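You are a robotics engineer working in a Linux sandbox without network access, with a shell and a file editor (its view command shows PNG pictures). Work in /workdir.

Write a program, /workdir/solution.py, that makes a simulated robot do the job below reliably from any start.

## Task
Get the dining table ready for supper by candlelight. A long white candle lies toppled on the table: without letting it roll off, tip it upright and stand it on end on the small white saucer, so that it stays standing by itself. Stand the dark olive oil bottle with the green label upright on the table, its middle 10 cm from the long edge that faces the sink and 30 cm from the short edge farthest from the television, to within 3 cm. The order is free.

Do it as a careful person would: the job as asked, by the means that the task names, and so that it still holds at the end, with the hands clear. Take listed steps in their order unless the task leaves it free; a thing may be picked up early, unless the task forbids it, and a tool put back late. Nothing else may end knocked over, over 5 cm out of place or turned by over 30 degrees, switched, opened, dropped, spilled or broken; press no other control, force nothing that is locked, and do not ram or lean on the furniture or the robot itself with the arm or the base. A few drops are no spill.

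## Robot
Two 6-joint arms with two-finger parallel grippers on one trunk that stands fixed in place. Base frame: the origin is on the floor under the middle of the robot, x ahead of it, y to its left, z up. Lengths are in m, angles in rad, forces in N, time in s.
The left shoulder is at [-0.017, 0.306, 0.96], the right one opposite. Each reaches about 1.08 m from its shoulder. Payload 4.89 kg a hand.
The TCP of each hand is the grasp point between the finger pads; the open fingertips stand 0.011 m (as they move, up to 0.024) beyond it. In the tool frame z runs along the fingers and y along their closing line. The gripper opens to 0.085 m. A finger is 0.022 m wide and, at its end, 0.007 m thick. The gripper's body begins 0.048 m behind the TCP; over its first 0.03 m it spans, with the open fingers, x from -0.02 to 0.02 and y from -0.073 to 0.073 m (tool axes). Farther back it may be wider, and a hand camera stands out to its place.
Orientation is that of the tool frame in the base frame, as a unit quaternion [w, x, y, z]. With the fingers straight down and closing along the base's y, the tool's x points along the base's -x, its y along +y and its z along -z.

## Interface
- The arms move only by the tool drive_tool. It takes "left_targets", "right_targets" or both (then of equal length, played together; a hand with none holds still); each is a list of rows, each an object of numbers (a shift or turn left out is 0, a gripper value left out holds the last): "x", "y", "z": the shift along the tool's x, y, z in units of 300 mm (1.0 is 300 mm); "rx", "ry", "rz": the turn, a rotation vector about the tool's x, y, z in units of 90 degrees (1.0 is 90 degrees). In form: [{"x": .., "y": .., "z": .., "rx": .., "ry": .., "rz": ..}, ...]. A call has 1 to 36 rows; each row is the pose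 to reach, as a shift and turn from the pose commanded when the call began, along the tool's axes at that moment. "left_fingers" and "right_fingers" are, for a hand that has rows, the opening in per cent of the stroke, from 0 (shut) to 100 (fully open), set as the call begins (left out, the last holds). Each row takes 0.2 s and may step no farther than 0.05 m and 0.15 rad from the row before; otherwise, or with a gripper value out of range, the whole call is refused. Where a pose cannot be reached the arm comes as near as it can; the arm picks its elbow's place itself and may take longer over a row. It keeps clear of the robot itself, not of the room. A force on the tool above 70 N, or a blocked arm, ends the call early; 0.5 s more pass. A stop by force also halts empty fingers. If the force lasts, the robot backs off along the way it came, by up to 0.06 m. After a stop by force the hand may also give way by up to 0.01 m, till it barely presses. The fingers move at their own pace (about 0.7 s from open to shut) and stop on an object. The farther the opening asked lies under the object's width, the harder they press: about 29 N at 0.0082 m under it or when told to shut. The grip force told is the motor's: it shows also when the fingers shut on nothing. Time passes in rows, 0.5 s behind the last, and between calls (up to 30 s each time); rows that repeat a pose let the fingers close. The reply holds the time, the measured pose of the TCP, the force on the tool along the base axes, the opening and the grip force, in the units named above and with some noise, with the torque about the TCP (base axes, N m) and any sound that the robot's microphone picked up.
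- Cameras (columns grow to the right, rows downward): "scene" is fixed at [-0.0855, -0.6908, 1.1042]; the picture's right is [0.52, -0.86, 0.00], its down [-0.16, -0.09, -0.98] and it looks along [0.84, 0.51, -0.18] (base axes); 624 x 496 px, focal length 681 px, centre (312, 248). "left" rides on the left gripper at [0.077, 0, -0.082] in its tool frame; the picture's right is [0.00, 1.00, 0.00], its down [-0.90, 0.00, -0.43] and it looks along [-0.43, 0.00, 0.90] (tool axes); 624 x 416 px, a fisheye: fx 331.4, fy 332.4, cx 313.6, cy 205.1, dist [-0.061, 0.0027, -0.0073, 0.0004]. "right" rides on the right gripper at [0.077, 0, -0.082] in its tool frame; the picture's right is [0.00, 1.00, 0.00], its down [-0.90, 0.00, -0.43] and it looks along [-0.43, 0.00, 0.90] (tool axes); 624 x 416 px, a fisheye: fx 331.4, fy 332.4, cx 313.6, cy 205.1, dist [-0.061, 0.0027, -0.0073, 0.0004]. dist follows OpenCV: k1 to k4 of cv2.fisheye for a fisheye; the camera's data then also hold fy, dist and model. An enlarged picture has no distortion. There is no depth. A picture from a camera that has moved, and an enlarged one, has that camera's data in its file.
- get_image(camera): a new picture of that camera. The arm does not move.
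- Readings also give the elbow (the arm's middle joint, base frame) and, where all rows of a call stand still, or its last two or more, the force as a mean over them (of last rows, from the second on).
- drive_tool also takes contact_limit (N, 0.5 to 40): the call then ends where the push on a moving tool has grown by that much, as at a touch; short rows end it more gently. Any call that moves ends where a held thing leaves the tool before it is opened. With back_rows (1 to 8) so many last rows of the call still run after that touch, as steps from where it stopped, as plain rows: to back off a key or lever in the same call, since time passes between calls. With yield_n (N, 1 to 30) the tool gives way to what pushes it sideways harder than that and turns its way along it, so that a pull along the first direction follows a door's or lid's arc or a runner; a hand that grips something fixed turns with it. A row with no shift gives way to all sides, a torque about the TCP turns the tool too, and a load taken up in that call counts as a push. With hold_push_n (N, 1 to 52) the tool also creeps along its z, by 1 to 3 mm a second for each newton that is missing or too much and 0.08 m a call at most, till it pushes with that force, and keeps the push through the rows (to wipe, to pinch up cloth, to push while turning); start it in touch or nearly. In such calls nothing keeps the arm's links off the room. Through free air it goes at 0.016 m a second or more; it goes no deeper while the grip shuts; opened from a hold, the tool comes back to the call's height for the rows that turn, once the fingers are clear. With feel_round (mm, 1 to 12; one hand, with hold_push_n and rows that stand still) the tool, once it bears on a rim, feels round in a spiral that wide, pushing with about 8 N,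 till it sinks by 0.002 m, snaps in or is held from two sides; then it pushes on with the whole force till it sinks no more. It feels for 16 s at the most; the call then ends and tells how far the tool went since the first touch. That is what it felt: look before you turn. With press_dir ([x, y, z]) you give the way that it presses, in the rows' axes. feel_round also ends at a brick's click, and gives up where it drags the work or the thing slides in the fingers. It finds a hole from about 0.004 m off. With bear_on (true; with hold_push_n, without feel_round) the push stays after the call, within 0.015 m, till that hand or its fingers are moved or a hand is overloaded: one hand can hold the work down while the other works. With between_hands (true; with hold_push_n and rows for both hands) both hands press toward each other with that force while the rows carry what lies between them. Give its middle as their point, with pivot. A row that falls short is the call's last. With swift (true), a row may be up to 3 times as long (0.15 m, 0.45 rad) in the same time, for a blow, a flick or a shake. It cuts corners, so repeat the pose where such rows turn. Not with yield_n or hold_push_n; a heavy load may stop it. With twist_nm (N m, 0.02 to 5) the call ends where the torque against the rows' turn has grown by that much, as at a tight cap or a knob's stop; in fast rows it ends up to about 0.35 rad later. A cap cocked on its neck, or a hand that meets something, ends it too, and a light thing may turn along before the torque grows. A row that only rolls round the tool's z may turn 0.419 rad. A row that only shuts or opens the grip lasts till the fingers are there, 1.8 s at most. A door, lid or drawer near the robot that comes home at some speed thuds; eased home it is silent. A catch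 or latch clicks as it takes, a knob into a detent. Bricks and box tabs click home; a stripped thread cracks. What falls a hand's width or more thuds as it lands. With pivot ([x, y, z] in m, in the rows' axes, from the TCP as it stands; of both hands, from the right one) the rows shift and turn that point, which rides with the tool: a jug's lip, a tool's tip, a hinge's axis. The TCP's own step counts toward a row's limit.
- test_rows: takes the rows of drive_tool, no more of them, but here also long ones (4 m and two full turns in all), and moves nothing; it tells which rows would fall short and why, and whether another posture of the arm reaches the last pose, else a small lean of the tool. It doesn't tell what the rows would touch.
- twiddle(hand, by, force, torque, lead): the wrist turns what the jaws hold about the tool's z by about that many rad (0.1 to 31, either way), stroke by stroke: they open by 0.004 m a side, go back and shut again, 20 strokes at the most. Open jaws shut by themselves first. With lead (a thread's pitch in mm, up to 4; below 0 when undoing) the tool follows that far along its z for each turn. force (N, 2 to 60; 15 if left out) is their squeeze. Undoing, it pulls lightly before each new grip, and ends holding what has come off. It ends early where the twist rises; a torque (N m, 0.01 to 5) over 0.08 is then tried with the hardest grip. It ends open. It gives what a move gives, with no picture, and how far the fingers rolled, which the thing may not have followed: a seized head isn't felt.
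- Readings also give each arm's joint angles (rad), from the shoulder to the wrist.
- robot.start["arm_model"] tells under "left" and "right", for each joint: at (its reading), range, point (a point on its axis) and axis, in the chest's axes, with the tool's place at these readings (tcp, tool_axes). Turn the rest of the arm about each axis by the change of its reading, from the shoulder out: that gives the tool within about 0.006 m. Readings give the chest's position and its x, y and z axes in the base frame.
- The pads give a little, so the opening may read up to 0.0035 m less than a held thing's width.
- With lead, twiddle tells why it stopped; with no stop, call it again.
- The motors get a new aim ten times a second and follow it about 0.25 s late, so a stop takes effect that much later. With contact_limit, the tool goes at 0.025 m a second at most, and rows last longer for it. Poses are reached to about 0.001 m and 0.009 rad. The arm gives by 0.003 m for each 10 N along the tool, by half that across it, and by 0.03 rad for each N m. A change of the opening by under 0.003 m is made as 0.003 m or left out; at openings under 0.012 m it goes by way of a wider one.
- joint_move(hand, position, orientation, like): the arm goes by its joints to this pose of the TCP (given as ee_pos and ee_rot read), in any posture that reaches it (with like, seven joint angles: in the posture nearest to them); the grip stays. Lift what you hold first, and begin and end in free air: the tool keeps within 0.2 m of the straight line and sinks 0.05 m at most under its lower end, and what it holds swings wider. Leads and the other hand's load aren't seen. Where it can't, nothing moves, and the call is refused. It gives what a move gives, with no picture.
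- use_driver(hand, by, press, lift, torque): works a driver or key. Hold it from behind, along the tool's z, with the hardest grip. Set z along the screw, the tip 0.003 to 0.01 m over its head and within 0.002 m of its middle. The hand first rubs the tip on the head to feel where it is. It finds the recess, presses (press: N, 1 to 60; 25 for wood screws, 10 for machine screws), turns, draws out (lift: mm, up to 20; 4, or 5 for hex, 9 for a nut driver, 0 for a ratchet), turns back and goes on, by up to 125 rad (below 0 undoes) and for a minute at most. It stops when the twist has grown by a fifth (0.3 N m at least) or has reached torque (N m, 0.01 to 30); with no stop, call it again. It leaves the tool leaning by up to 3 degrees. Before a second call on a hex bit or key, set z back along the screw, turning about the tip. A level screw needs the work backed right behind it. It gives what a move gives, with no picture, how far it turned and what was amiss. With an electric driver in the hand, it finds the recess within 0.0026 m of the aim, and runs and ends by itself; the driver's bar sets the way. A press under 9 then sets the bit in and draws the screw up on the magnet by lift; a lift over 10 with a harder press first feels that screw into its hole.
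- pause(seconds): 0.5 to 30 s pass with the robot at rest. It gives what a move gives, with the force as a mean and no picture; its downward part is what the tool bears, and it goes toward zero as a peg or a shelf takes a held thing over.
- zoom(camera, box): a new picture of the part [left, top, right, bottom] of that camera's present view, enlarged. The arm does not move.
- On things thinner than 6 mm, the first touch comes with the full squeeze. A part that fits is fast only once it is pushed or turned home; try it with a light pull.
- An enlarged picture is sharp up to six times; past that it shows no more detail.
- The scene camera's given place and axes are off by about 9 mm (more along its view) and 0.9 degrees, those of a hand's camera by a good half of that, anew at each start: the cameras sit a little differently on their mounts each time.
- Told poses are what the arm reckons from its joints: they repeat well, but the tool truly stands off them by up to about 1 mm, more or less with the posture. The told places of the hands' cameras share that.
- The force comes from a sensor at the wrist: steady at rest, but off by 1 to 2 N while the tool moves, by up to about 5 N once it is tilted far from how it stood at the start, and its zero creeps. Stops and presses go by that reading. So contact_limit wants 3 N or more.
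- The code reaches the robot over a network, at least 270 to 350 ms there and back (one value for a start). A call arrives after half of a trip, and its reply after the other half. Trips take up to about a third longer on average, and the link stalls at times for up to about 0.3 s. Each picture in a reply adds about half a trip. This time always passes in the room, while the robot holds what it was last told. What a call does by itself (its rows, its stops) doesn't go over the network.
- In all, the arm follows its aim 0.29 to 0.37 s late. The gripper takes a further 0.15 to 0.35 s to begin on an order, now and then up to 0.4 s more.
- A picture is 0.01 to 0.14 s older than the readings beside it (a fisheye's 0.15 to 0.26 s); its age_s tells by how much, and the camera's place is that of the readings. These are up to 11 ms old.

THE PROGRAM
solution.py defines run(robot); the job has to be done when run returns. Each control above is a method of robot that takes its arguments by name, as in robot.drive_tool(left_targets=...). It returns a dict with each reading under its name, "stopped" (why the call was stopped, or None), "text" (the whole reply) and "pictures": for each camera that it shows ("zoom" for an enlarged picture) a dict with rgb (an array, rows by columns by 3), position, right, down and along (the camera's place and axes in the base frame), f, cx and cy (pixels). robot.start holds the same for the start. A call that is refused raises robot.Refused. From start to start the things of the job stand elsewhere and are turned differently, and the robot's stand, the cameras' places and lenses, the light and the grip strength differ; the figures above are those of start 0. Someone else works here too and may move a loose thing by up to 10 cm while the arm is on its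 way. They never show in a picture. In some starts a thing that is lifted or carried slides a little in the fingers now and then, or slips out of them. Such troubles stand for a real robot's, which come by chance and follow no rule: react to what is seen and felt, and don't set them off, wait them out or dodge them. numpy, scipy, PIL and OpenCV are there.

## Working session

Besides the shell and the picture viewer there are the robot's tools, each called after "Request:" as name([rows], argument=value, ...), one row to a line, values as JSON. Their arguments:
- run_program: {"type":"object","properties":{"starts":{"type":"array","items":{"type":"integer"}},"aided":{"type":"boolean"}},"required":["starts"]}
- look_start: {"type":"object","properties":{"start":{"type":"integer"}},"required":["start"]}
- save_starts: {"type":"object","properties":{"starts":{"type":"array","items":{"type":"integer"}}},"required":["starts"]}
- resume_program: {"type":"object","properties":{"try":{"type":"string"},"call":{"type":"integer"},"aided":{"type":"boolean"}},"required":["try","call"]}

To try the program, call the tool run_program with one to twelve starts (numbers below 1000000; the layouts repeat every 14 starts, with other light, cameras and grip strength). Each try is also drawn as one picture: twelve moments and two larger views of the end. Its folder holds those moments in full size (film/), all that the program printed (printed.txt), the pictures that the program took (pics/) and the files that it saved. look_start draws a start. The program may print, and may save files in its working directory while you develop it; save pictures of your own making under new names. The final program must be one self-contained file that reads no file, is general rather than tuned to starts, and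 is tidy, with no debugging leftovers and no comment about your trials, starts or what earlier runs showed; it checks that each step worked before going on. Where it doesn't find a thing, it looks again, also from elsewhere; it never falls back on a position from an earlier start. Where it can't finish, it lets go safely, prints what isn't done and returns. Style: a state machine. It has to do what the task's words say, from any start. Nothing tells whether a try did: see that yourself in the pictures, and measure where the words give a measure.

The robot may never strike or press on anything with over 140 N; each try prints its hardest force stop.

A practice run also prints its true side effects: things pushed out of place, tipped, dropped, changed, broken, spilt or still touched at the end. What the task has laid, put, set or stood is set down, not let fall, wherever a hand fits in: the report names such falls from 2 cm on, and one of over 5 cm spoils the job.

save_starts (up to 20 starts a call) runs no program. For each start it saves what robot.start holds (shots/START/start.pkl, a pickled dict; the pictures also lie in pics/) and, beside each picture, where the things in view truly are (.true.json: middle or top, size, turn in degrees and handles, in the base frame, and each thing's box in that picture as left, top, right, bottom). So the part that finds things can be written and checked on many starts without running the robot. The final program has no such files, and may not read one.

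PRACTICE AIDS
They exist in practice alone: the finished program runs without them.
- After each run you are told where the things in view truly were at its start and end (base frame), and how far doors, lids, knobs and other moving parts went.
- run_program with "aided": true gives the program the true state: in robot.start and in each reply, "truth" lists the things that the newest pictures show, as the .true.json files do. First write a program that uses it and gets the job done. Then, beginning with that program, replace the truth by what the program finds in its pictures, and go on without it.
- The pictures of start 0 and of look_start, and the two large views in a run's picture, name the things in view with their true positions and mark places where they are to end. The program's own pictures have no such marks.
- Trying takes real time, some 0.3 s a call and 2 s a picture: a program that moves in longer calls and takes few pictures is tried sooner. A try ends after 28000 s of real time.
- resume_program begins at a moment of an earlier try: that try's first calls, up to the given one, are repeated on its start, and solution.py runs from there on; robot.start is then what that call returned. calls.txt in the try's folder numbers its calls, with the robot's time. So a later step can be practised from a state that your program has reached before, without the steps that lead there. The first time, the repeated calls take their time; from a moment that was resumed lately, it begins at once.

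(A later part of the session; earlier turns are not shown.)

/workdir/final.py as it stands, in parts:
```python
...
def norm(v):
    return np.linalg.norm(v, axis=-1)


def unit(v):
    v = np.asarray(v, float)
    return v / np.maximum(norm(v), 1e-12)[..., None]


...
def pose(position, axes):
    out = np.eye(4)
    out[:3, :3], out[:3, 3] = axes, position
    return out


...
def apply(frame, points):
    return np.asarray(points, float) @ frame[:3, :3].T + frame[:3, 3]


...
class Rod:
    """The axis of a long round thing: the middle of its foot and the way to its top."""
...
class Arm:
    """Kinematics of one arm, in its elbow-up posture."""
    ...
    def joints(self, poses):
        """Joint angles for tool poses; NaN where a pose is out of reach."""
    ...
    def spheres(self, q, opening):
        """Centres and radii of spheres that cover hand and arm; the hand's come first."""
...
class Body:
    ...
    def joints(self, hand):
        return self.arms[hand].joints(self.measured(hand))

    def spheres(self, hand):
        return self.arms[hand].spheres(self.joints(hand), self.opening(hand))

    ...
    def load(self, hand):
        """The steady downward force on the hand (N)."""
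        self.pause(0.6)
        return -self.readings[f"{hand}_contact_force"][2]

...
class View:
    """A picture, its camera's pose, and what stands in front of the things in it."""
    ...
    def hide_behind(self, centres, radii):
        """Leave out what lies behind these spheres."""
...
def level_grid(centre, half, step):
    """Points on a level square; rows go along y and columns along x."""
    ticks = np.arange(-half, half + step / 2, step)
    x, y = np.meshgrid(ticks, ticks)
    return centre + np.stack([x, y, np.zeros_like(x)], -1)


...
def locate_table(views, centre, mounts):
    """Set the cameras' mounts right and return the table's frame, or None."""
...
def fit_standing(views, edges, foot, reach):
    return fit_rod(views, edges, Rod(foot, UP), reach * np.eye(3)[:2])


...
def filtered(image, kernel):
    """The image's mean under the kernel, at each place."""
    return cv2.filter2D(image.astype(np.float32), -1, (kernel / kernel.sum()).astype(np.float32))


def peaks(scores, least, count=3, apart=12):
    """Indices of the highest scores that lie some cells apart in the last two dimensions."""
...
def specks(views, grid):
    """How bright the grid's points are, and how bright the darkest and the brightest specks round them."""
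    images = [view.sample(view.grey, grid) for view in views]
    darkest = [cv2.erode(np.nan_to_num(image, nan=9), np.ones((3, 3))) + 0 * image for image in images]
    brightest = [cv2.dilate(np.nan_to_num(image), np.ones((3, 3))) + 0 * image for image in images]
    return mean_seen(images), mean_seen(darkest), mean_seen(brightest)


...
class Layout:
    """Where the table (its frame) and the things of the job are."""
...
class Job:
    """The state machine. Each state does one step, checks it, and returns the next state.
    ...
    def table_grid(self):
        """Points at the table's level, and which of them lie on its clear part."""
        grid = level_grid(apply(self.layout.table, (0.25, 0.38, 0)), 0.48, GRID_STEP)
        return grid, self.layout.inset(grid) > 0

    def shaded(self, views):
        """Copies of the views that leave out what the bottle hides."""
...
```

View /workdir/pics/ends.png

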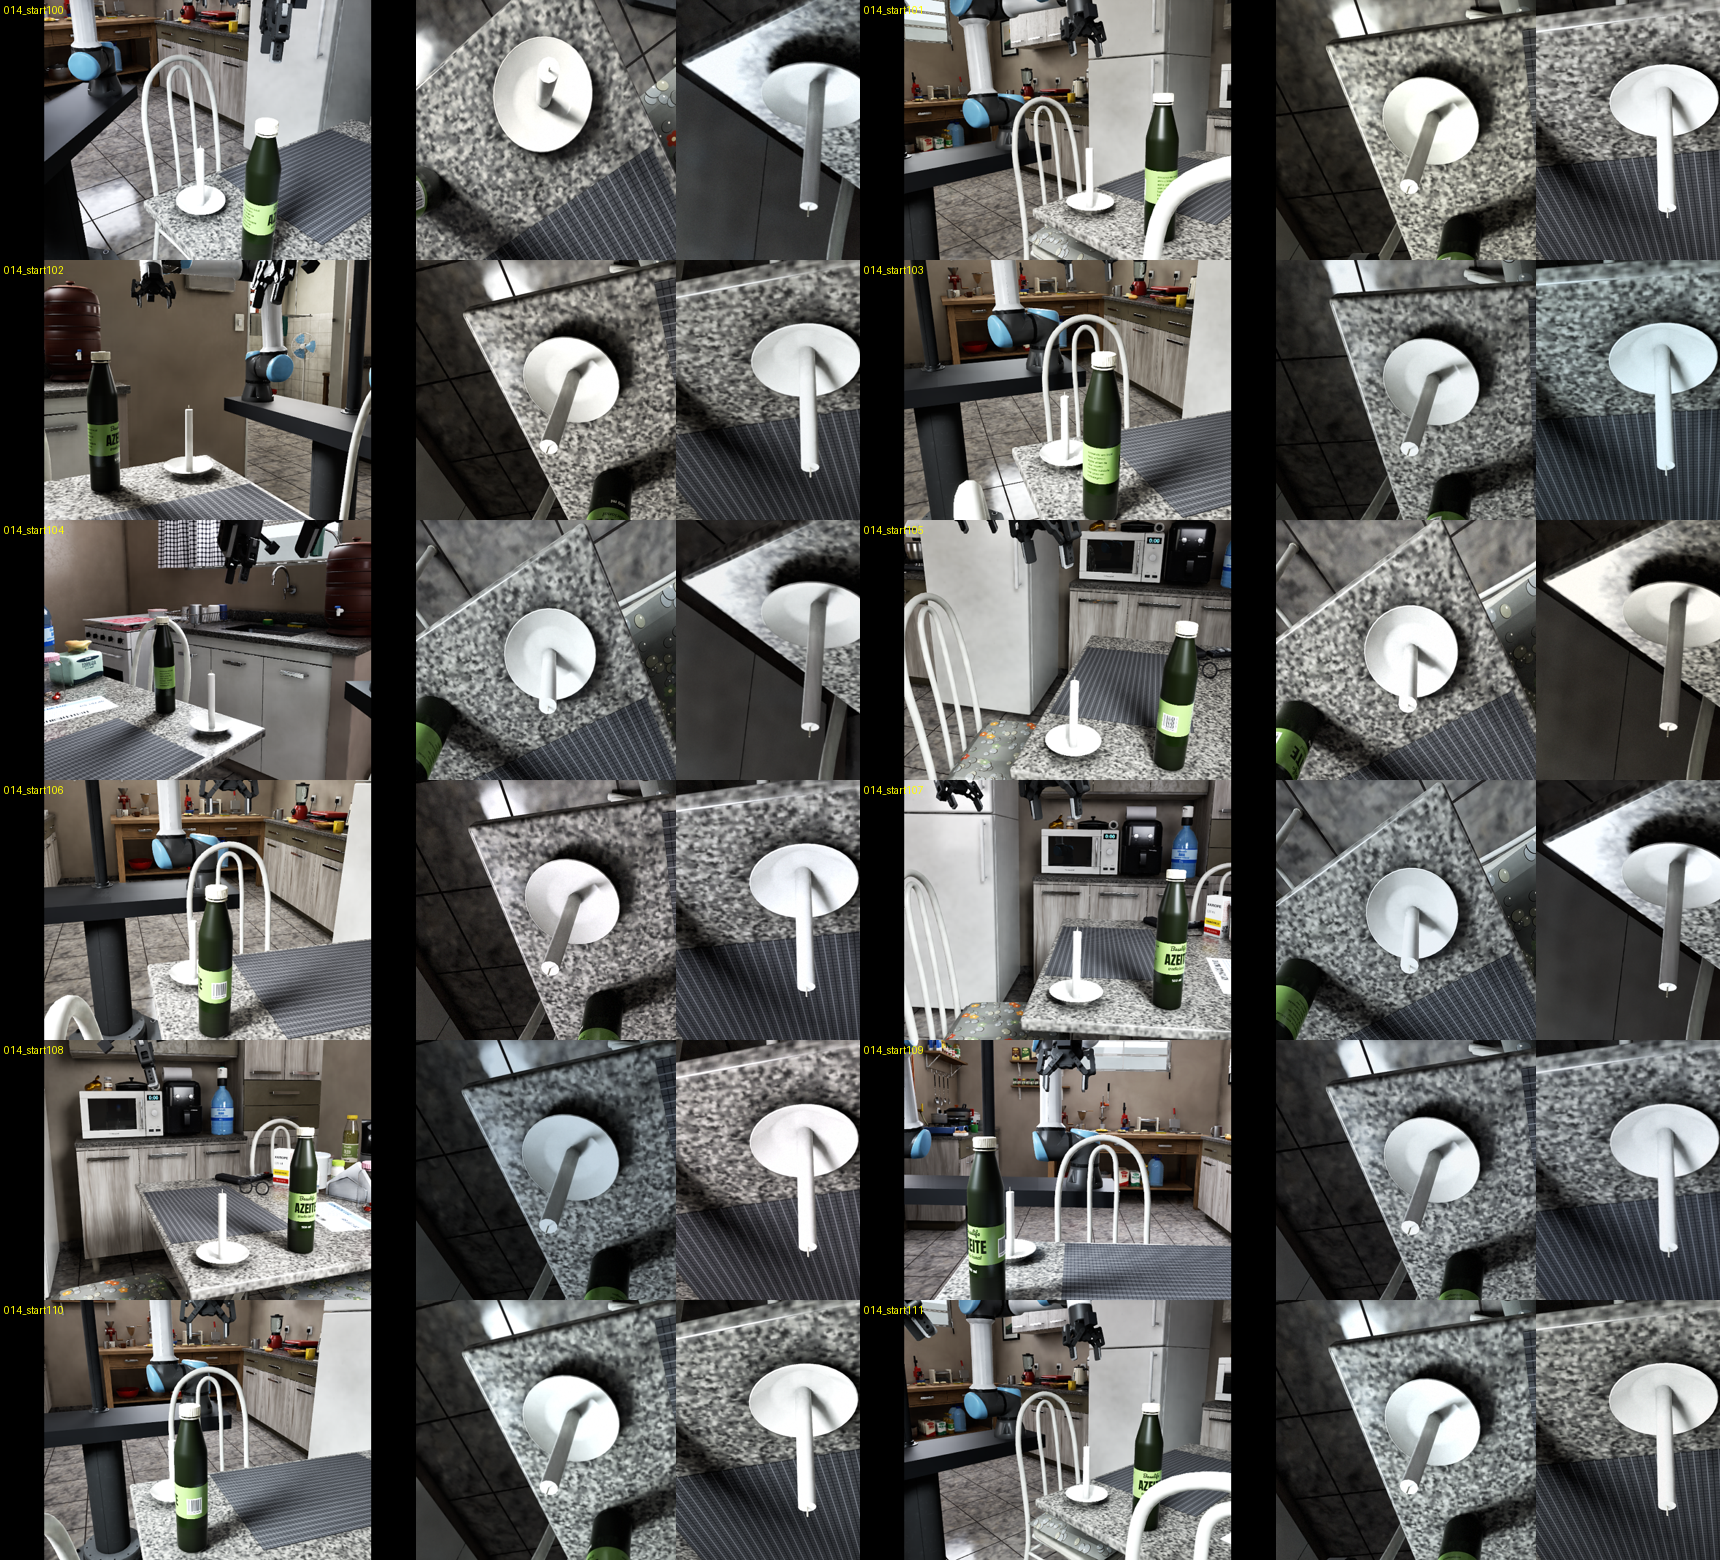

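Request:
run_program(starts=[112,113,114,115,116,117,118,119,120,121,122,123])

```text
start 112: the program ran to its end; ended at 411 s after 194 calls; force stops 0; side effects: none; picture: runs/015_start112/film.png
truly, at the start (base frame, m): candle middle [0.728, -0.417, 0.769], turned -135.0 degrees; saucer top [0.622, -0.368, 0.764], turned -135.0 degrees; olive oil bottle middle [1.031, -0.165, 0.905], turned -114.0 degrees; dining table top [1.28, -0.516, 0.76], turned -135.0 degrees; saucer middle [0.622, -0.368, 0.771], turned -135.0 degrees
truly, at the end (base frame, m): candle middle [0.622, -0.368, 0.839], turned 39.0 degrees; saucer top [0.622, -0.368, 0.764], turned -135.0 degrees; olive oil bottle middle [0.758, -0.512, 0.904], turned -109.0 degrees; dining table top [1.28, -0.516, 0.76], turned -135.0 degrees; olive oil bottle lid middle [0.758, -0.512, 1.043], turned -109.0 degrees; saucer middle [0.622, -0.368, 0.771], turned -135.0 degrees
truly, parts that move: remote volume down button slides from 0 (shut) to 2 (open) mm: -0 at the start, -0 to -0 on the way, -0 at the end; remote volume up button slides from 0 (shut) to 2 (open) mm: -0 at the start, -0 to -0 on the way, -0 at the end
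reach_bottle: the saucer has been moved
reach_bottle: the saucer has been moved
the bottle has slid in the fingers
the bottle has slid in the fingers
Done: standing the candle on the saucer
Done: standing the bottle in its place

start 113: the program ran to its end; ended at 268 s after 138 calls; force stops 0; side effects: none; picture: runs/015_start113/film.png
truly, at the start (base frame, m): candle middle [0.81, 0.22, 0.769], turned -90.0 degrees; saucer top [0.7, 0.18, 0.764], turned -90.0 degrees; olive oil bottle middle [0.782, 0.412, 0.905], turned 66.0 degrees; olive oil bottle lid middle [0.782, 0.412, 1.044], turned 66.0 degrees; saucer middle [0.7, 0.18, 0.771], turned -90.0 degrees; woven place mat middle [0.785, 0.57, 0.761], its own corners [[0.61, 0.835, 0.761], [0.61, 0.305, 0.761], [0.96, 0.305, 0.761], [0.96, 0.835, 0.761]], 100% lying open
truly, at the end (base frame, m): candle middle [0.699, 0.18, 0.839], turned -169.0 degrees; saucer top [0.7, 0.18, 0.764], turned -90.0 degrees; olive oil bottle middle [0.903, 0.17, 0.904], turned 14.0 degrees; dining table top [1.27, 0.54, 0.76], turned -90.0 degrees; olive oil bottle lid middle [0.903, 0.17, 1.043], turned 14.0 degrees; saucer middle [0.7, 0.18, 0.771], turned -90.0 degrees
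the bottle has slid in the fingers
Done: standing the candle on the saucer
Done: standing the bottle in its place

start 114: the program ran to its end; ended at 263 s after 127 calls; force stops 0; side effects: none; picture: runs/015_start114/film.png
truly, at the start (base frame, m): candle middle [0.728, -0.346, 0.769], turned -135.0 degrees; saucer top [0.622, -0.297, 0.764], turned -135.0 degrees; olive oil bottle middle [0.92, -0.136, 0.905], turned 81.0 degrees; dining table top [1.28, -0.445, 0.76], turned -135.0 degrees; saucer middle [0.622, -0.297, 0.771], turned -135.0 degrees
truly, at the end (base frame, m): candle middle [0.621, -0.298, 0.839], turned -138.0 degrees; saucer top [0.622, -0.297, 0.764], turned -135.0 degrees; olive oil bottle middle [0.758, -0.442, 0.904], turned 81.0 degrees; dining table top [1.28, -0.445, 0.76], turned -135.0 degrees; olive oil bottle lid middle [0.758, -0.442, 1.043], turned 81.0 degrees; saucer middle [0.622, -0.297, 0.771], turned -135.0 degrees
Done: standing the candle on the saucer
Done: standing the bottle in its place

start 115: the program ran to its end; ended at 323 s after 164 calls; force stops 0; side effects: none; picture: runs/015_start115/film.png
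truly, at the start (base frame, m): candle middle [0.81, 0.27, 0.769], turned -90.0 degrees; saucer top [0.7, 0.23, 0.764], turned -90.0 degrees; olive oil bottle middle [0.852, 0.473, 0.905], turned -119.0 degrees; dining table top [1.27, 0.59, 0.76], turned -90.0 degrees; olive oil bottle lid middle [0.852, 0.473, 1.044], turned -119.0 degrees; saucer middle [0.7, 0.23, 0.771], turned -90.0 degrees
truly, at the end (base frame, m): candle middle [0.699, 0.229, 0.839], turned -78.0 degrees; saucer top [0.7, 0.23, 0.764], turned -90.0 degrees; olive oil bottle middle [0.895, 0.226, 0.904], turned -177.0 degrees; dining table top [1.27, 0.59, 0.76], turned -90.0 degrees; olive oil bottle lid middle [0.895, 0.226, 1.043], turned -177.0 degrees; saucer middle [0.7, 0.23, 0.771], turned -90.0 degrees
carry_bottle: the hand was stopped: stopped in row 3 (left hand): the force on the tool changed by as much as was asked; the commanded pose now lies on the row's line, as far along as the tool got
Done: standing the candle on the saucer
Done: standing the bottle in its place

start 116: the program ran to its end; ended at 261 s after 126 calls; force stops 0; side effects: none; picture: runs/015_start116/film.png
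truly, at the start (base frame, m): candle middle [0.81, 0.22, 0.769], turned -90.0 degrees; saucer top [0.7, 0.18, 0.764], turned -90.0 degrees; olive oil bottle middle [0.776, 0.506, 0.905], turned -51.0 degrees; saucer middle [0.7, 0.18, 0.771], turned -90.0 degrees
truly, at the end (base frame, m): candle middle [0.7, 0.179, 0.839], turned -91.0 degrees; saucer top [0.7, 0.18, 0.764], turned -90.0 degrees; olive oil bottle middle [0.896, 0.176, 0.904], turned -131.0 degrees; dining table top [1.27, 0.54, 0.76], turned -90.0 degrees; olive oil bottle lid middle [0.896, 0.176, 1.043], turned -131.0 degrees; saucer middle [0.7, 0.18, 0.771], turned -90.0 degrees
Done: standing the candle on the saucer
Done: standing the bottle in its place

start 117: the program ran to its end; ended at 242 s after 114 calls; force stops 0; side effects: none; picture: runs/015_start117/film.png
truly, at the start (base frame, m): candle middle [0.81, 0.32, 0.769], turned -90.0 degrees; saucer top [0.7, 0.28, 0.764], turned -90.0 degrees; olive oil bottle middle [0.854, 0.458, 0.905], turned -148.0 degrees; olive oil bottle lid middle [0.854, 0.461, 1.045], turned -148.0 degrees
truly, at the end (base frame, m): candle middle [0.7, 0.28, 0.839], turned -69.0 degrees; saucer top [0.7, 0.28, 0.764], turned -90.0 degrees; olive oil bottle middle [0.898, 0.274, 0.904], turned -177.0 degrees; dining table top [1.27, 0.64, 0.76], turned -90.0 degrees; olive oil bottle lid middle [0.898, 0.274, 1.043], turned -177.0 degrees; saucer middle [0.7, 0.28, 0.771], turned -90.0 degrees
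Done: standing the candle on the saucer
Done: standing the bottle in its place

start 118: the program ran to its end; ended at 254 s after 118 calls; force stops 0; side effects: none; picture: runs/015_start118/film.png
truly, at the start (base frame, m): candle middle [0.764, -0.311, 0.769], turned -135.0 degrees; saucer top [0.658, -0.262, 0.764], turned -135.0 degrees; olive oil bottle middle [0.965, -0.159, 0.905], turned -38.0 degrees; saucer middle [0.658, -0.262, 0.771], turned -135.0 degrees
truly, at the end (base frame, m): candle middle [0.657, -0.262, 0.839], turned -177.0 degrees; saucer top [0.658, -0.261, 0.764], turned -135.0 degrees; olive oil bottle middle [0.795, -0.406, 0.904], turned -38.0 degrees; dining table top [1.315, -0.41, 0.76], turned -135.0 degrees; olive oil bottle lid middle [0.795, -0.406, 1.043], turned -38.0 degrees; saucer middle [0.658, -0.261, 0.771], turned -135.0 degrees
Done: standing the candle on the saucer
Done: standing the bottle in its place

start 119: the program ran to its end; ended at 252 s after 124 calls; force stops 0; side effects: none; picture: runs/015_start119/film.png
truly, at the start (base frame, m): candle middle [0.728, -0.346, 0.769], turned -135.0 degrees; saucer top [0.622, -0.297, 0.764], turned -135.0 degrees; olive oil bottle middle [0.924, -0.21, 0.905], turned 178.0 degrees
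truly, at the end (base frame, m): candle middle [0.622, -0.298, 0.839], turned -85.0 degrees; saucer top [0.622, -0.297, 0.764], turned -135.0 degrees; olive oil bottle middle [0.757, -0.443, 0.904], turned 178.0 degrees; dining table top [1.28, -0.445, 0.76], turned -135.0 degrees; olive oil bottle lid middle [0.757, -0.443, 1.043], turned 178.0 degrees; saucer middle [0.622, -0.297, 0.771], turned -135.0 degrees
Done: standing the candle on the saucer
Done: standing the bottle in its place

start 120: the program ran to its end; ended at 272 s after 141 calls; force stops 0; side effects: none; picture: runs/015_start120/film.png
truly, at the start (base frame, m): candle middle [0.81, 0.27, 0.769], turned -90.0 degrees; saucer top [0.7, 0.23, 0.764], turned -90.0 degrees; olive oil bottle middle [0.849, 0.489, 0.905], turned 31.0 degrees; olive oil bottle lid middle [0.849, 0.489, 1.044], turned 31.0 degrees
truly, at the end (base frame, m): candle middle [0.701, 0.231, 0.839], turned -142.0 degrees; saucer top [0.7, 0.23, 0.764], turned -90.0 degrees; olive oil bottle middle [0.899, 0.224, 0.904], turned -25.0 degrees; dining table top [1.27, 0.59, 0.76], turned -90.0 degrees; olive oil bottle lid middle [0.899, 0.224, 1.043], turned -25.0 degrees; saucer middle [0.7, 0.23, 0.771], turned -90.0 degrees
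the bottle has slid in the fingers
the bottle has slid in the fingers
Done: standing the candle on the saucer
Done: standing the bottle in its place

start 121: the program ran to its end; ended at 243 s after 115 calls; force stops 0; side effects: none; picture: runs/015_start121/film.png
truly, at the start (base frame, m): candle middle [0.728, -0.346, 0.769], turned -135.0 degrees; saucer top [0.622, -0.297, 0.764], turned -135.0 degrees; olive oil bottle middle [0.881, -0.278, 0.905], turned -12.0 degrees; dining table top [1.28, -0.445, 0.76], turned -135.0 degrees; saucer middle [0.622, -0.297, 0.771], turned -135.0 degrees; olive oil bottle lid middle [0.882, -0.277, 1.045], turned -12.0 degrees
truly, at the end (base frame, m): candle middle [0.621, -0.296, 0.839], turned 122.0 degrees; saucer top [0.622, -0.297, 0.764], turned -135.0 degrees; olive oil bottle middle [0.755, -0.44, 0.904], turned -18.0 degrees; dining table top [1.28, -0.445, 0.76], turned -135.0 degrees; olive oil bottle lid middle [0.756, -0.44, 1.043], turned -18.0 degrees; saucer middle [0.622, -0.297, 0.771], turned -135.0 degrees
Done: standing the candle on the saucer
Done: standing the bottle in its place

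start 122: the program ran to its end; ended at 231 s after 114 calls; force stops 0; side effects: none; picture: runs/015_start122/film.png
truly, at the start (base frame, m): candle middle [0.81, 0.22, 0.769], turned -90.0 degrees; saucer top [0.7, 0.18, 0.764], turned -90.0 degrees; olive oil bottle middle [0.839, 0.378, 0.905], turned 31.0 degrees; olive oil bottle lid middle [0.839, 0.379, 1.045], turned 31.0 degrees; saucer middle [0.7, 0.18, 0.771], turned -90.0 degrees
truly, at the end (base frame, m): candle middle [0.7, 0.177, 0.839], turned -81.0 degrees; saucer top [0.7, 0.18, 0.764], turned -90.0 degrees; olive oil bottle middle [0.896, 0.174, 0.904], turned 1.0 degrees; dining table top [1.27, 0.54, 0.76], turned -90.0 degrees; olive oil bottle lid middle [0.896, 0.174, 1.043], turned 1.0 degrees; saucer middle [0.7, 0.18, 0.771], turned -90.0 degrees
Done: standing the candle on the saucer
Done: standing the bottle in its place

start 123: the program ran to its end; ended at 246 s after 120 calls; force stops 0; side effects: none; picture: runs/015_start123/film.png
truly, at the start (base frame, m): candle middle [0.81, 0.27, 0.769], turned -90.0 degrees; saucer top [0.7, 0.23, 0.764], turned -90.0 degrees; olive oil bottle middle [0.795, 0.52, 0.905], turned 119.0 degrees; dining table top [1.27, 0.59, 0.76], turned -90.0 degrees; olive oil bottle lid middle [0.795, 0.52, 1.044], turned 119.0 degrees; saucer middle [0.7, 0.23, 0.771], turned -90.0 degrees
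truly, at the end (base frame, m): candle middle [0.7, 0.23, 0.839], turned 103.0 degrees; saucer top [0.7, 0.23, 0.764], turned -90.0 degrees; olive oil bottle middle [0.898, 0.225, 0.904], turned 43.0 degrees; dining table top [1.27, 0.59, 0.76], turned -90.0 degrees; olive oil bottle lid middle [0.898, 0.225, 1.043], turned 43.0 degrees; saucer middle [0.7, 0.23, 0.771], turned -90.0 degrees
Done: standing the candle on the saucer
Done: standing the bottle in its place
```

```bash
cd /workdir && cut -c1-200 runs/015_start112/calls.txt | sed -n 75,200p
```

```text
75 168.4 s get_image
76 168.9 s get_image
77 172.4 s drive_tool
78 172.9 s get_image
79 173.4 s get_image
80 177.4 s drive_tool
81 179.2 s drive_tool
82 180.6 s pause
83 186.7 s drive_tool
84 187.1 s get_image
85 192.1 s drive_tool
86 192.4 s get_image
87 197.3 s drive_tool
88 197.7 s get_image
89 202.7 s drive_tool
90 203.1 s get_image
91 203.6 s get_image
92 205.0 s zoom
93 205.5 s zoom
94 210.2 s drive_tool
95 210.5 s get_image
96 211.1 s get_image
97 214.5 s drive_tool
98 214.9 s get_image
99 215.4 s get_image
100 219.5 s drive_tool
101 221.4 s drive_tool
102 222.8 s pause
103 228.8 s drive_tool
104 229.2 s get_image
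105 234.0 s drive_tool
106 234.4 s get_image
107 239.3 s drive_tool
108 239.6 s get_image
109 244.6 s drive_tool
110 245.0 s get_image
111 245.6 s get_image
112 247.0 s zoom
113 247.5 s zoom
114 252.0 s drive_tool
115 252.4 s get_image
116 253.0 s get_image
117 256.5 s drive_tool
118 256.9 s get_image
119 257.5 s get_image
120 260.8 s drive_tool
121 261.1 s get_image
122 261.7 s get_image
123 265.2 s drive_tool
124 265.6 s get_image
125 267.4 s pause
126 269.8 s drive_tool
127 271.1 s pause
128 273.4 s drive_tool
129 274.9 s pause
130 276.8 s drive_tool
131 278.8 s drive_tool
132 280.2 s pause
133 283.5 s drive_tool
134 284.9 s pause
135 287.1 s drive_tool
136 287.5 s get_image
137 289.2 s pause
138 291.6 s drive_tool
139 293.0 s pause
140 295.3 s drive_tool
141 296.8 s pause
142 298.3 s drive_tool
143 300.5 s drive_tool
144 302.0 s pause
145 304.8 s drive_tool
146 306.2 s pause
147 308.5 s drive_tool
148 308.8 s get_image
149 310.5 s pause
150 312.9 s drive_tool
151 314.3 s pause
152 316.6 s drive_tool
153 318.0 s pause
154 318.4 s get_image
155 324.5 s drive_tool
156 325.9 s pause
157 326.4 s get_image
158 332.5 s drive_tool
159 334.1 s pause
160 334.4 s get_image
161 340.5 s drive_tool
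162 342.0 s pause
163 342.3 s get_image
164 347.2 s drive_tool
165 348.6 s pause
166 353.8 s drive_tool
167 355.8 s drive_tool
168 357.2 s pause
169 358.8 s drive_tool
170 360.8 s drive_tool
171 362.3 s pause
172 363.8 s drive_tool
173 365.8 s drive_tool
174 367.4 s pause
175 369.1 s drive_tool
176 371.1 s drive_tool
177 372.6 s pause
178 375.9 s drive_tool
179 377.3 s pause
180 380.7 s drive_tool
181 382.5 s drive_tool
182 383.9 s pause
183 388.5 s drive_tool
184 392.9 s drive_tool
185 393.4 s get_image
186 397.9 s drive_tool
187 398.3 s get_image
188 402.8 s drive_tool
189 403.2 s get_image
190 407.7 s drive_tool
191 408.1 s get_image
192 408.6 s get_image
193 410.0 s zoom
194 410.5 s zoom
```

View /workdir/runs/015_start112/film.png

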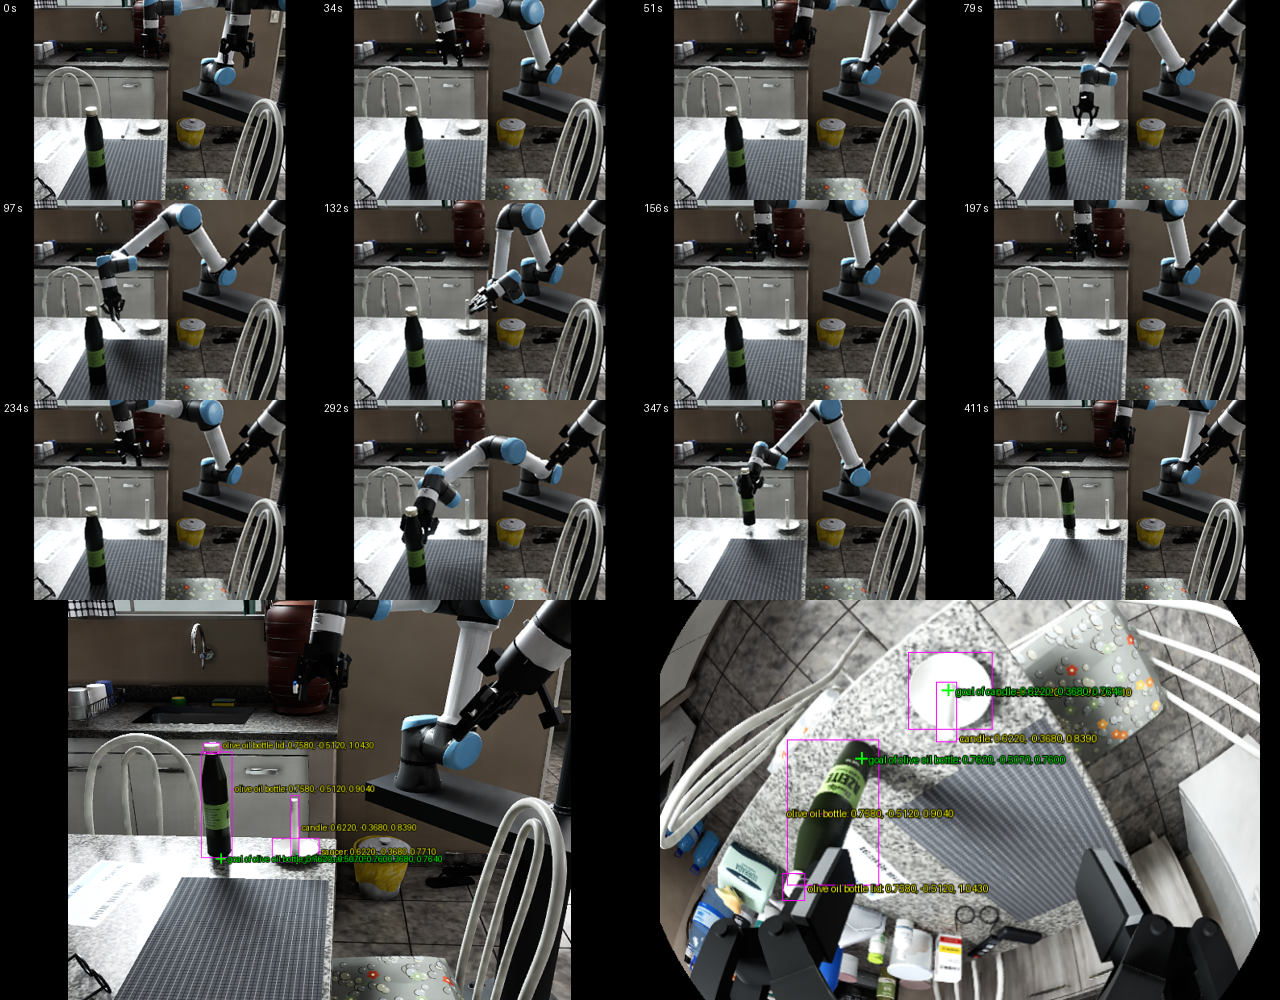

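```bash
cd /workdir && ls runs/015_start112/pics/*.png | tr '\n' ' ' | sed 's#runs/015_start112/pics/##g'; echo; cat src/dev_log.py; cat moved.py
```

```text
000_left.png 000_right.png 000_scene.png 005_left.png 007_right.png 010_left.png 015_right.png 018_right.png 021_right.png 024_right.png 025_left.png 026_zoom.png 028_zoom.png 029_right.png 030_zoom.png 036_right.png 037_left.png 039_right.png 040_left.png 043_right.png 044_left.png 059_left.png 060_right.png 061_zoom.png 064_left.png 065_right.png 066_zoom.png 070_left.png 071_right.png 072_zoom.png 083_right.png 086_right.png 089_right.png 091_right.png 092_left.png 093_zoom.png 094_zoom.png 097_right.png 098_left.png 100_right.png 101_left.png 107_right.png 110_right.png 113_right.png 115_right.png 116_left.png 117_zoom.png 118_zoom.png 121_right.png 122_left.png 124_right.png 125_left.png 131_right.png 134_right.png 136_right.png 138_right.png 139_left.png 140_zoom.png 142_zoom.png 144_right.png 145_left.png 147_right.png 148_left.png 151_right.png 152_left.png 154_right.png 167_right.png 181_right.png 187_left.png 191_left.png 194_left.png 197_left.png 222_right.png 224_right.png 226_right.png 228_right.png 229_left.png 230_zoom.png 232_zoom.png 


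import pickle, sys, traceback, time as _time
class Spy:
    """dev only: logs calls, pictures and (in aided runs) the truth"""
    def __init__(self, robot):
        self.robot, self.start, self.Refused, self.log, self.T, self.r, self.job, self.state = robot, robot.start, robot.Refused, [], {}, dict(robot.start), None, ''
        self.note(robot.start)
    def note(self, r):
        self.r.update(r)
        for t in r.get('truth', []): self.T[t['name'] + ('_top' if 'top' in t else '')] = t
    def __getattr__(self, name):
        def call(**k):
            r = getattr(self.robot, name)(**k); self.note(r)
            if name in ('get_image', 'zoom'):
                self.log.append(dict(tag=self.state, cam=k['camera'], zoom=name == 'zoom', pic=r['pictures']['zoom' if name == 'zoom' else k['camera']], truth=dict(self.T), mounts={h: m.copy() for h, m in self.job.eyes.mounts.items()}, table=self.job.layout.table, readings={k: v for k, v in self.r.items() if k not in ('pictures', 'truth', 'text', 'arm_model')}))
            snd = [l for l in r['text'].split(chr(10)) if 'sound' in l or 'hear' in l or 'microphone' in l]
            if (r.get('stopped') and 'as much as was asked' not in r['stopped']) or snd: print('      !!', r['time'], name, r.get('stopped'), snd)
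            return r
        return call
    def report(self):
        j = self.job; L = j.layout; T = self.T; o = []
        for n, N, h in (('bottle', 'olive oil bottle', .144), ('candle', 'candle', .075), ('saucer', 'saucer', .011)):
            rod = getattr(L, n)
            if n == 'candle' and j.holding == 'candle': rod = j.hold.moved(j.body.measured(j.hand))
            if n == 'bottle' and j.holding == 'bottle': rod = Rod(apply(j.body.measured(j.hand), (0, 0, .003)) - UP * BOTTLE_GRIP, UP)
            if N in T: o.append(n[0] + ' ' + (str((1000 * (np.array(T[N]['centre']) - rod.at(h))).round().astype(int)) if rod is not None else 'None ' + str(T[N]['centre'])) + ' t' + str(T[N].get('tilt')))
            else: o.append(n[0] + ' ' + (str(rod.at(h).round(3)) if rod is not None else 'None'))
        h = j.hand or 'left'
        return ' '.join(o) + f" w{self.r[h + '_width']} F{self.r[h + '_contact_force']}"


def run(robot):
    out = sys.stdout; sys.stdout = open('out.txt', 'w', buffering=1); spy = Spy(robot); job = spy.job = Job(spy)
    def wrap_state(name):
        f = getattr(job, name)
        def g():
            spy.state = name; n = len(spy.log)
            try: return f()
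            finally: print(f"{spy.r['time']:.0f} {name} pics {n}-{len(spy.log)}", spy.report())
        g.__name__ = name; setattr(job, name, g)
    for name in STATES: wrap_state(name)
    for name in ('fit_rod', 'wick_sign', 'plan_candle', 'plan_bottle', 'plan_standing'):
        def wrapper(*a, f=globals()[name], name=name, **k):
            r = f(*a, **k)
            if name == 'fit_rod': print('      fit', a[1].__name__, len(a[0]), 'moved', (1000 * (r[0].foot - a[2].foot)).round().astype(int), 'lean %.1f' % np.degrees(r[0].lean), 'support %.2f' % r[1])
            else: print('     ', name, np.round(r if name == 'wick_sign' else r[0], 2))
            return r
        globals()[name] = wrapper
    if 'inject' in globals(): inject(job, spy)
    try: job.run()
    except Exception: traceback.print_exc(file=sys.stdout)
    finally:
        if job.layout.table is not None and 'saucer' in spy.T: print('saucer in table frame', apply(np.linalg.inv(job.layout.table), spy.T['saucer']['centre']).round(4), 'yaw', np.degrees(bearing(job.layout.table[:3, 0])).round(2), 'top', job.layout.top.round(4))
        pickle.dump(spy.log, open('log.pkl', 'wb')); sys.stdout.close(); sys.stdout = out
STATES = 'measure_table inspect decide reach_candle pick_candle tip_candle bring_candle stand_candle reach_bottle pick_bottle carry_bottle regrip_bottle set_bottle recover'.split()
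import pickle,glob,sys,numpy as np
for d in sorted(glob.glob(sys.argv[1])):
    log=pickle.load(open(d+'/log.pkl','rb')); first={}; o=[]
    for l in log:
        for n,t in l['truth'].items():
            p=np.array(t.get('centre',t.get('top',[0,0,0])))
            if n in first and np.linalg.norm(p-first[n])>.006 and not n.endswith('lid') and not (n=='candle' and l['tag'] in('bring_candle','stand_candle')) and not (n=='olive oil bottle' and l['tag'] in('carry_bottle','inspect','pick_bottle')): o.append((n,l['tag'],(p-first[n]).round(3).tolist()))
            first[n]=p
    print(d,o, sorted(first) if d.endswith('30') else '')
```

```bash
cd /workdir && cat > replay.py <<'EOF'
"""offline: rebuild views of a non-dev run from its pics"""
import glob, json, pickle, numpy as np, os
from PIL import Image, ImageDraw
import final as S
def pic(path):
    d=json.load(open(path[:-4]+'.json')); d['rgb']=np.array(Image.open(path).convert('RGB'))
    for k in ('position','right','down','along'): d[k]=np.array(d[k])
    return d
if __name__=='__main__':
    print(json.load(open('runs/015_start112/pics/100_right.json')))
    ims=[Image.open(f'runs/015_start112/pics/{n}.png').convert('RGB') for n in ('100_right','101_left','124_right','125_left')]
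    s=Image.new('RGB',(1248,832))
    for i,im in enumerate(ims): s.paste(im,(624*(i%2),416*(i//2)))
    s.save('pics/t.png')
EOF
python replay.py; ls shots | head -30
```

```text
{'position': [0.8317, -0.3045, 0.9781], 'right': [-0.5722, 0.8201, 0.003], 'down': [0.1754, 0.1188, 0.9773], 'along': [0.8012, 0.5597, -0.2119], 'f': 331.4, 'cx': 313.6, 'cy': 205.1, 'fy': 332.4, 'dist': [-0.061, 0.0027, -0.0073, 0.0004], 'model': 'fisheye', 'age_s': 0.225}
0
1
10
11
12
13
2
3
4
5
6
7
8
9
```

View /workdir/pics/t.png

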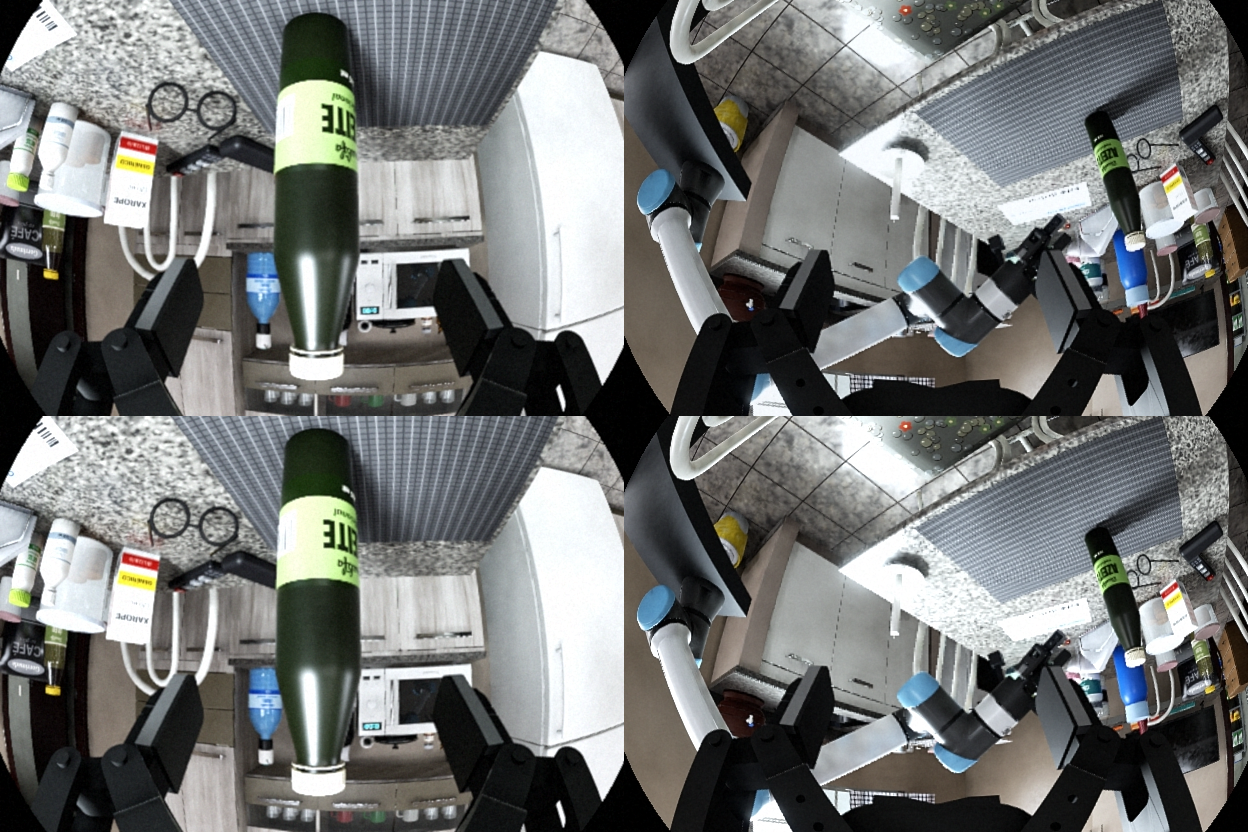

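```bash
cd /workdir && cat > replay.py <<'EOF'
"""offline: rebuild views of a non-dev run from its pics"""
import glob, json, pickle, numpy as np, os, sys
from PIL import Image, ImageDraw
import final as S
def pic(path):
    d=json.load(open(path[:-4]+'.json')); d['rgb']=np.array(Image.open(path).convert('RGB'))
    for k in ('position','right','down','along'): d[k]=np.array(d[k])
    return d
start=pickle.load(open('shots/0/start.pkl','rb'))
ARMS={h:S.Arm(h,start) for h in S.HANDS}
def tool_of(p):
    cam=np.column_stack([p['right'],p['down'],p['along']])
    m=np.column_stack([[0,1,0],S.unit([-.9,0,-.43]),S.unit([-.43,0,.9])])
    u,_,vt=np.linalg.svd(cam@m.T); R=u@vt
    return S.pose(p['position']-R@[.077,0,-.082],R)
def views_of(d):
    last={}; out={}; mounts={h:np.zeros(6) for h in S.HANDS}
    for f in sorted(glob.glob(d+'/pics/*.png')):
        n=os.path.basename(f)[:-4]; h=n.split('_')[1]
        if h not in S.HANDS: continue
        p=pic(f); last[h]=tool_of(p); out[n]=(h,p,dict(last))
    return out
def view(entry,mounts):
    h,p,last=entry; v=S.View(h,p,mounts[h])
    for a,t in last.items(): v.hide_behind(*ARMS[a].spheres(ARMS[a].joints(t),.085))
    return v
if __name__=='__main__':
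    E=views_of('runs/015_start112'); mounts={h:np.zeros(6) for h in S.HANDS}
    names=[n for n in E if 5<=int(n[:3])<=25]
    vs=[view(E[n],mounts) for n in names]
    table=S.locate_table(vs,np.array([.75,-.35,.76]),mounts); print(table.round(3),mounts)
    job=S.Job.__new__(S.Job); job.layout=S.Layout(table,S.Rod(np.array([1.031,-.165,.76]),S.UP),None,S.Rod(np.array([.622,-.368,table[2,3]]),S.UP))
    for a,b in (('036_right','037_left'),('039_right','040_left'),('043_right','044_left'),('060_right','059_left'),('065_right','064_left'),('071_right','070_left'),('097_right','098_left'),('100_right','101_left'),('121_right','122_left'),('124_right','125_left'),('144_right','145_left'),('147_right','148_left'),('151_right','152_left')):
        vs=job.shaded([view(E[a],mounts),view(E[b],mounts)])
        near,sup=S.fit_standing(vs,S.saucer_edges,job.layout.saucer.foot,.012)
        grid,allowed=job.table_grid()
        radius = S.norm(S.level_grid(np.zeros(3), 0.075, S.GRID_STEP))
        bright, plain, _ = S.specks(vs, grid + S.UP * S.SAUCER_RIM)
        scores = S.filtered(plain, abs(radius - 0.04) < 0.016) - S.filtered(bright, abs(radius - S.SAUCER_RADIUS - 0.008) < 0.005)
        o=[]
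        for idx in S.peaks(scores*allowed,.2):
            r,s=S.fit_standing(vs,S.saucer_edges,grid[idx],.015); o.append((S.apply(np.linalg.inv(table),r.foot)[:2].round(3).tolist(),round(float(scores[idx]),2),round(float(s),2)))
        print(a,b,'near %.2f'%sup,(1000*(near.foot-job.layout.saucer.foot)).round(),o)
EOF
python replay.py
```

```text
[[ 0.709  0.706  0.     0.477]
 [-0.706  0.709  0.    -0.37 ]
 [ 0.     0.     1.     0.76 ]
 [ 0.     0.     0.     1.   ]] {'left': array([-0.00060522,  0.0022247 , -0.01214704, -0.0048522 ,  0.0124606 ,
       -0.00540552]), 'right': array([-0.0005804 ,  0.0035696 ,  0.00616185,  0.00383524, -0.00413338,
       -0.00237338])}
036_right 037_left near 0.55 [ 2. -1.  0.] [([0.103, 0.104], 0.29, 0.55), ([0.081, 0.083], 0.23, 0.25), ([0.279, 0.806], 0.22, 0.75)]
039_right 040_left near 0.55 [ 1. -2.  0.] [([0.103, 0.104], 0.36, 0.55), ([0.434, 0.086], 0.23, 0.31), ([0.279, 0.806], 0.22, 0.75)]
043_right 044_left near 0.62 [ 1. -1.  0.] [([0.102, 0.103], 0.39, 0.62), ([0.043, 0.081], 0.26, 0.38), ([0.121, 0.087], 0.23, 0.46)]
060_right 059_left near 0.60 [2. 1. 0.] [([0.102, 0.106], 0.34, 0.6), ([0.255, 0.09], 0.22, 0.45), ([0.039, 0.078], 0.21, 0.42)]
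065_right 064_left near 0.50 [-1.  1.  0.] []
071_right 070_left near 0.41 [-2.  1.  0.] [([0.041, 0.056], 0.22, 0.19)]
097_right 098_left near 0.33 [1. 2. 0.] [([0.037, 0.079], 0.22, 0.5), ([0.28, 0.806], 0.21, 0.67), ([0.1, 0.106], 0.2, 0.33)]
100_right 101_left near 0.42 [-0.  2.  0.] [([0.037, 0.079], 0.24, 0.5), ([0.533, 0.228], 0.22, 0.3), ([0.28, 0.806], 0.22, 0.75)]
121_right 122_left near 0.33 [0. 2. 0.] [([0.037, 0.079], 0.22, 0.5), ([0.279, 0.806], 0.21, 0.67)]
124_right 125_left near 0.33 [0. 3. 0.] [([0.533, 0.228], 0.22, 0.3), ([0.279, 0.806], 0.22, 0.75), ([0.17, 0.912], 0.2, 0.3)]
144_right 145_left near 0.42 [0. 2. 0.] [([0.037, 0.079], 0.24, 0.5), ([0.28, 0.807], 0.21, 0.67), ([0.1, 0.105], 0.21, 0.42)]
147_right 148_left near 0.33 [-0.  2.  0.] [([0.037, 0.079], 0.24, 0.42), ([0.532, 0.249], 0.22, 0.3), ([0.28, 0.806], 0.22, 0.75)]
151_right 152_left near 0.33 [-0.  3.  0.] [([0.509, 0.282], 0.39, 0.12), ([0.466, 0.38], 0.27, 0.25), ([0.557, 0.275], 0.25, 0.12)]
```

```bash
cd /workdir && sed -n 78,150p runs/015_start115/calls.txt | tr '\n' ';'; echo; ls runs/015_start115/film; ls runs/015_start115/pics/*.png | tr '\n' ' ' | sed 's#runs/015_start115/pics/##g'
```

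```text
78 162.9 s get_image;79 163.4 s get_image;80 166.4 s drive_tool;81 166.8 s get_image;82 167.3 s get_image;83 170.3 s drive_tool;84 170.6 s get_image;85 172.3 s pause;86 175.0 s drive_tool;87 176.3 s pause;88 178.5 s drive_tool;89 180.0 s pause;90 180.3 s get_image;91 182.6 s drive_tool;92 184.0 s pause;93 184.3 s get_image;94 185.9 s drive_tool;95 187.4 s pause;96 189.3 s drive_tool;97 191.2 s drive_tool;98 192.6 s pause;99 194.1 s drive_tool;100 196.1 s drive_tool;101 197.5 s pause;102 199.0 s drive_tool;103 200.9 s drive_tool;104 202.4 s pause;105 203.8 s drive_tool;106 205.7 s drive_tool;107 207.2 s pause;108 209.9 s drive_tool;109 211.2 s pause;110 215.2 s drive_tool;111 217.0 s drive_tool;112 218.3 s pause;113 224.2 s drive_tool;114 224.5 s get_image;115 228.8 s drive_tool;116 229.2 s get_image;117 233.5 s drive_tool;118 233.8 s get_image;119 238.3 s drive_tool;120 238.6 s get_image;121 239.1 s get_image;122 240.5 s zoom;123 241.0 s zoom;124 245.7 s drive_tool;125 246.0 s get_image;126 246.5 s get_image;127 249.7 s drive_tool;128 250.1 s get_image;129 250.6 s get_image;130 253.6 s drive_tool;131 253.9 s get_image;132 254.4 s get_image;133 257.7 s drive_tool;134 258.0 s get_image;135 259.7 s pause;136 262.0 s drive_tool;137 263.4 s pause;138 265.5 s drive_tool;139 266.9 s pause;140 267.3 s get_image;141 273.1 s drive_tool;142 274.5 s pause;143 274.8 s get_image;144 280.7 s drive_tool;145 282.1 s pause;146 287.2 s drive_tool;147 289.1 s drive_tool;148 290.5 s pause;149 293.5 s drive_tool;150 294.9 s pause;
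00_0s.png
01_18s.png
02_46s.png
03_66s.png
04_84s.png
05_104s.png
06_137s.png
07_167s.png
08_196s.png
09_234s.png
10_289s.png
11_323s.png
000_left.png 000_right.png 000_scene.png 005_left.png 008_right.png 011_right.png 016_left.png 018_left.png 021_left.png 024_left.png 025_right.png 026_zoom.png 028_zoom.png 029_left.png 030_zoom.png 036_left.png 037_right.png 039_left.png 040_right.png 043_left.png 044_right.png 059_right.png 060_left.png 061_zoom.png 064_right.png 065_left.png 066_zoom.png 070_right.png 071_left.png 072_zoom.png 084_left.png 086_left.png 089_left.png 091_left.png 092_right.png 093_zoom.png 094_zoom.png 097_left.png 098_right.png 100_left.png 101_right.png 103_left.png 105_right.png 107_left.png 114_right.png 117_right.png 142_left.png 144_left.png 147_left.png 149_left.png 150_right.png 151_zoom.png 152_zoom.png 154_left.png 156_right.png 158_left.png 159_right.png 161_left.png 162_right.png 164_left.png 171_right.png 175_right.png 189_left.png 191_left.png 193_left.png 195_left.png 196_right.png 197_zoom.png 199_zoom.png 
```

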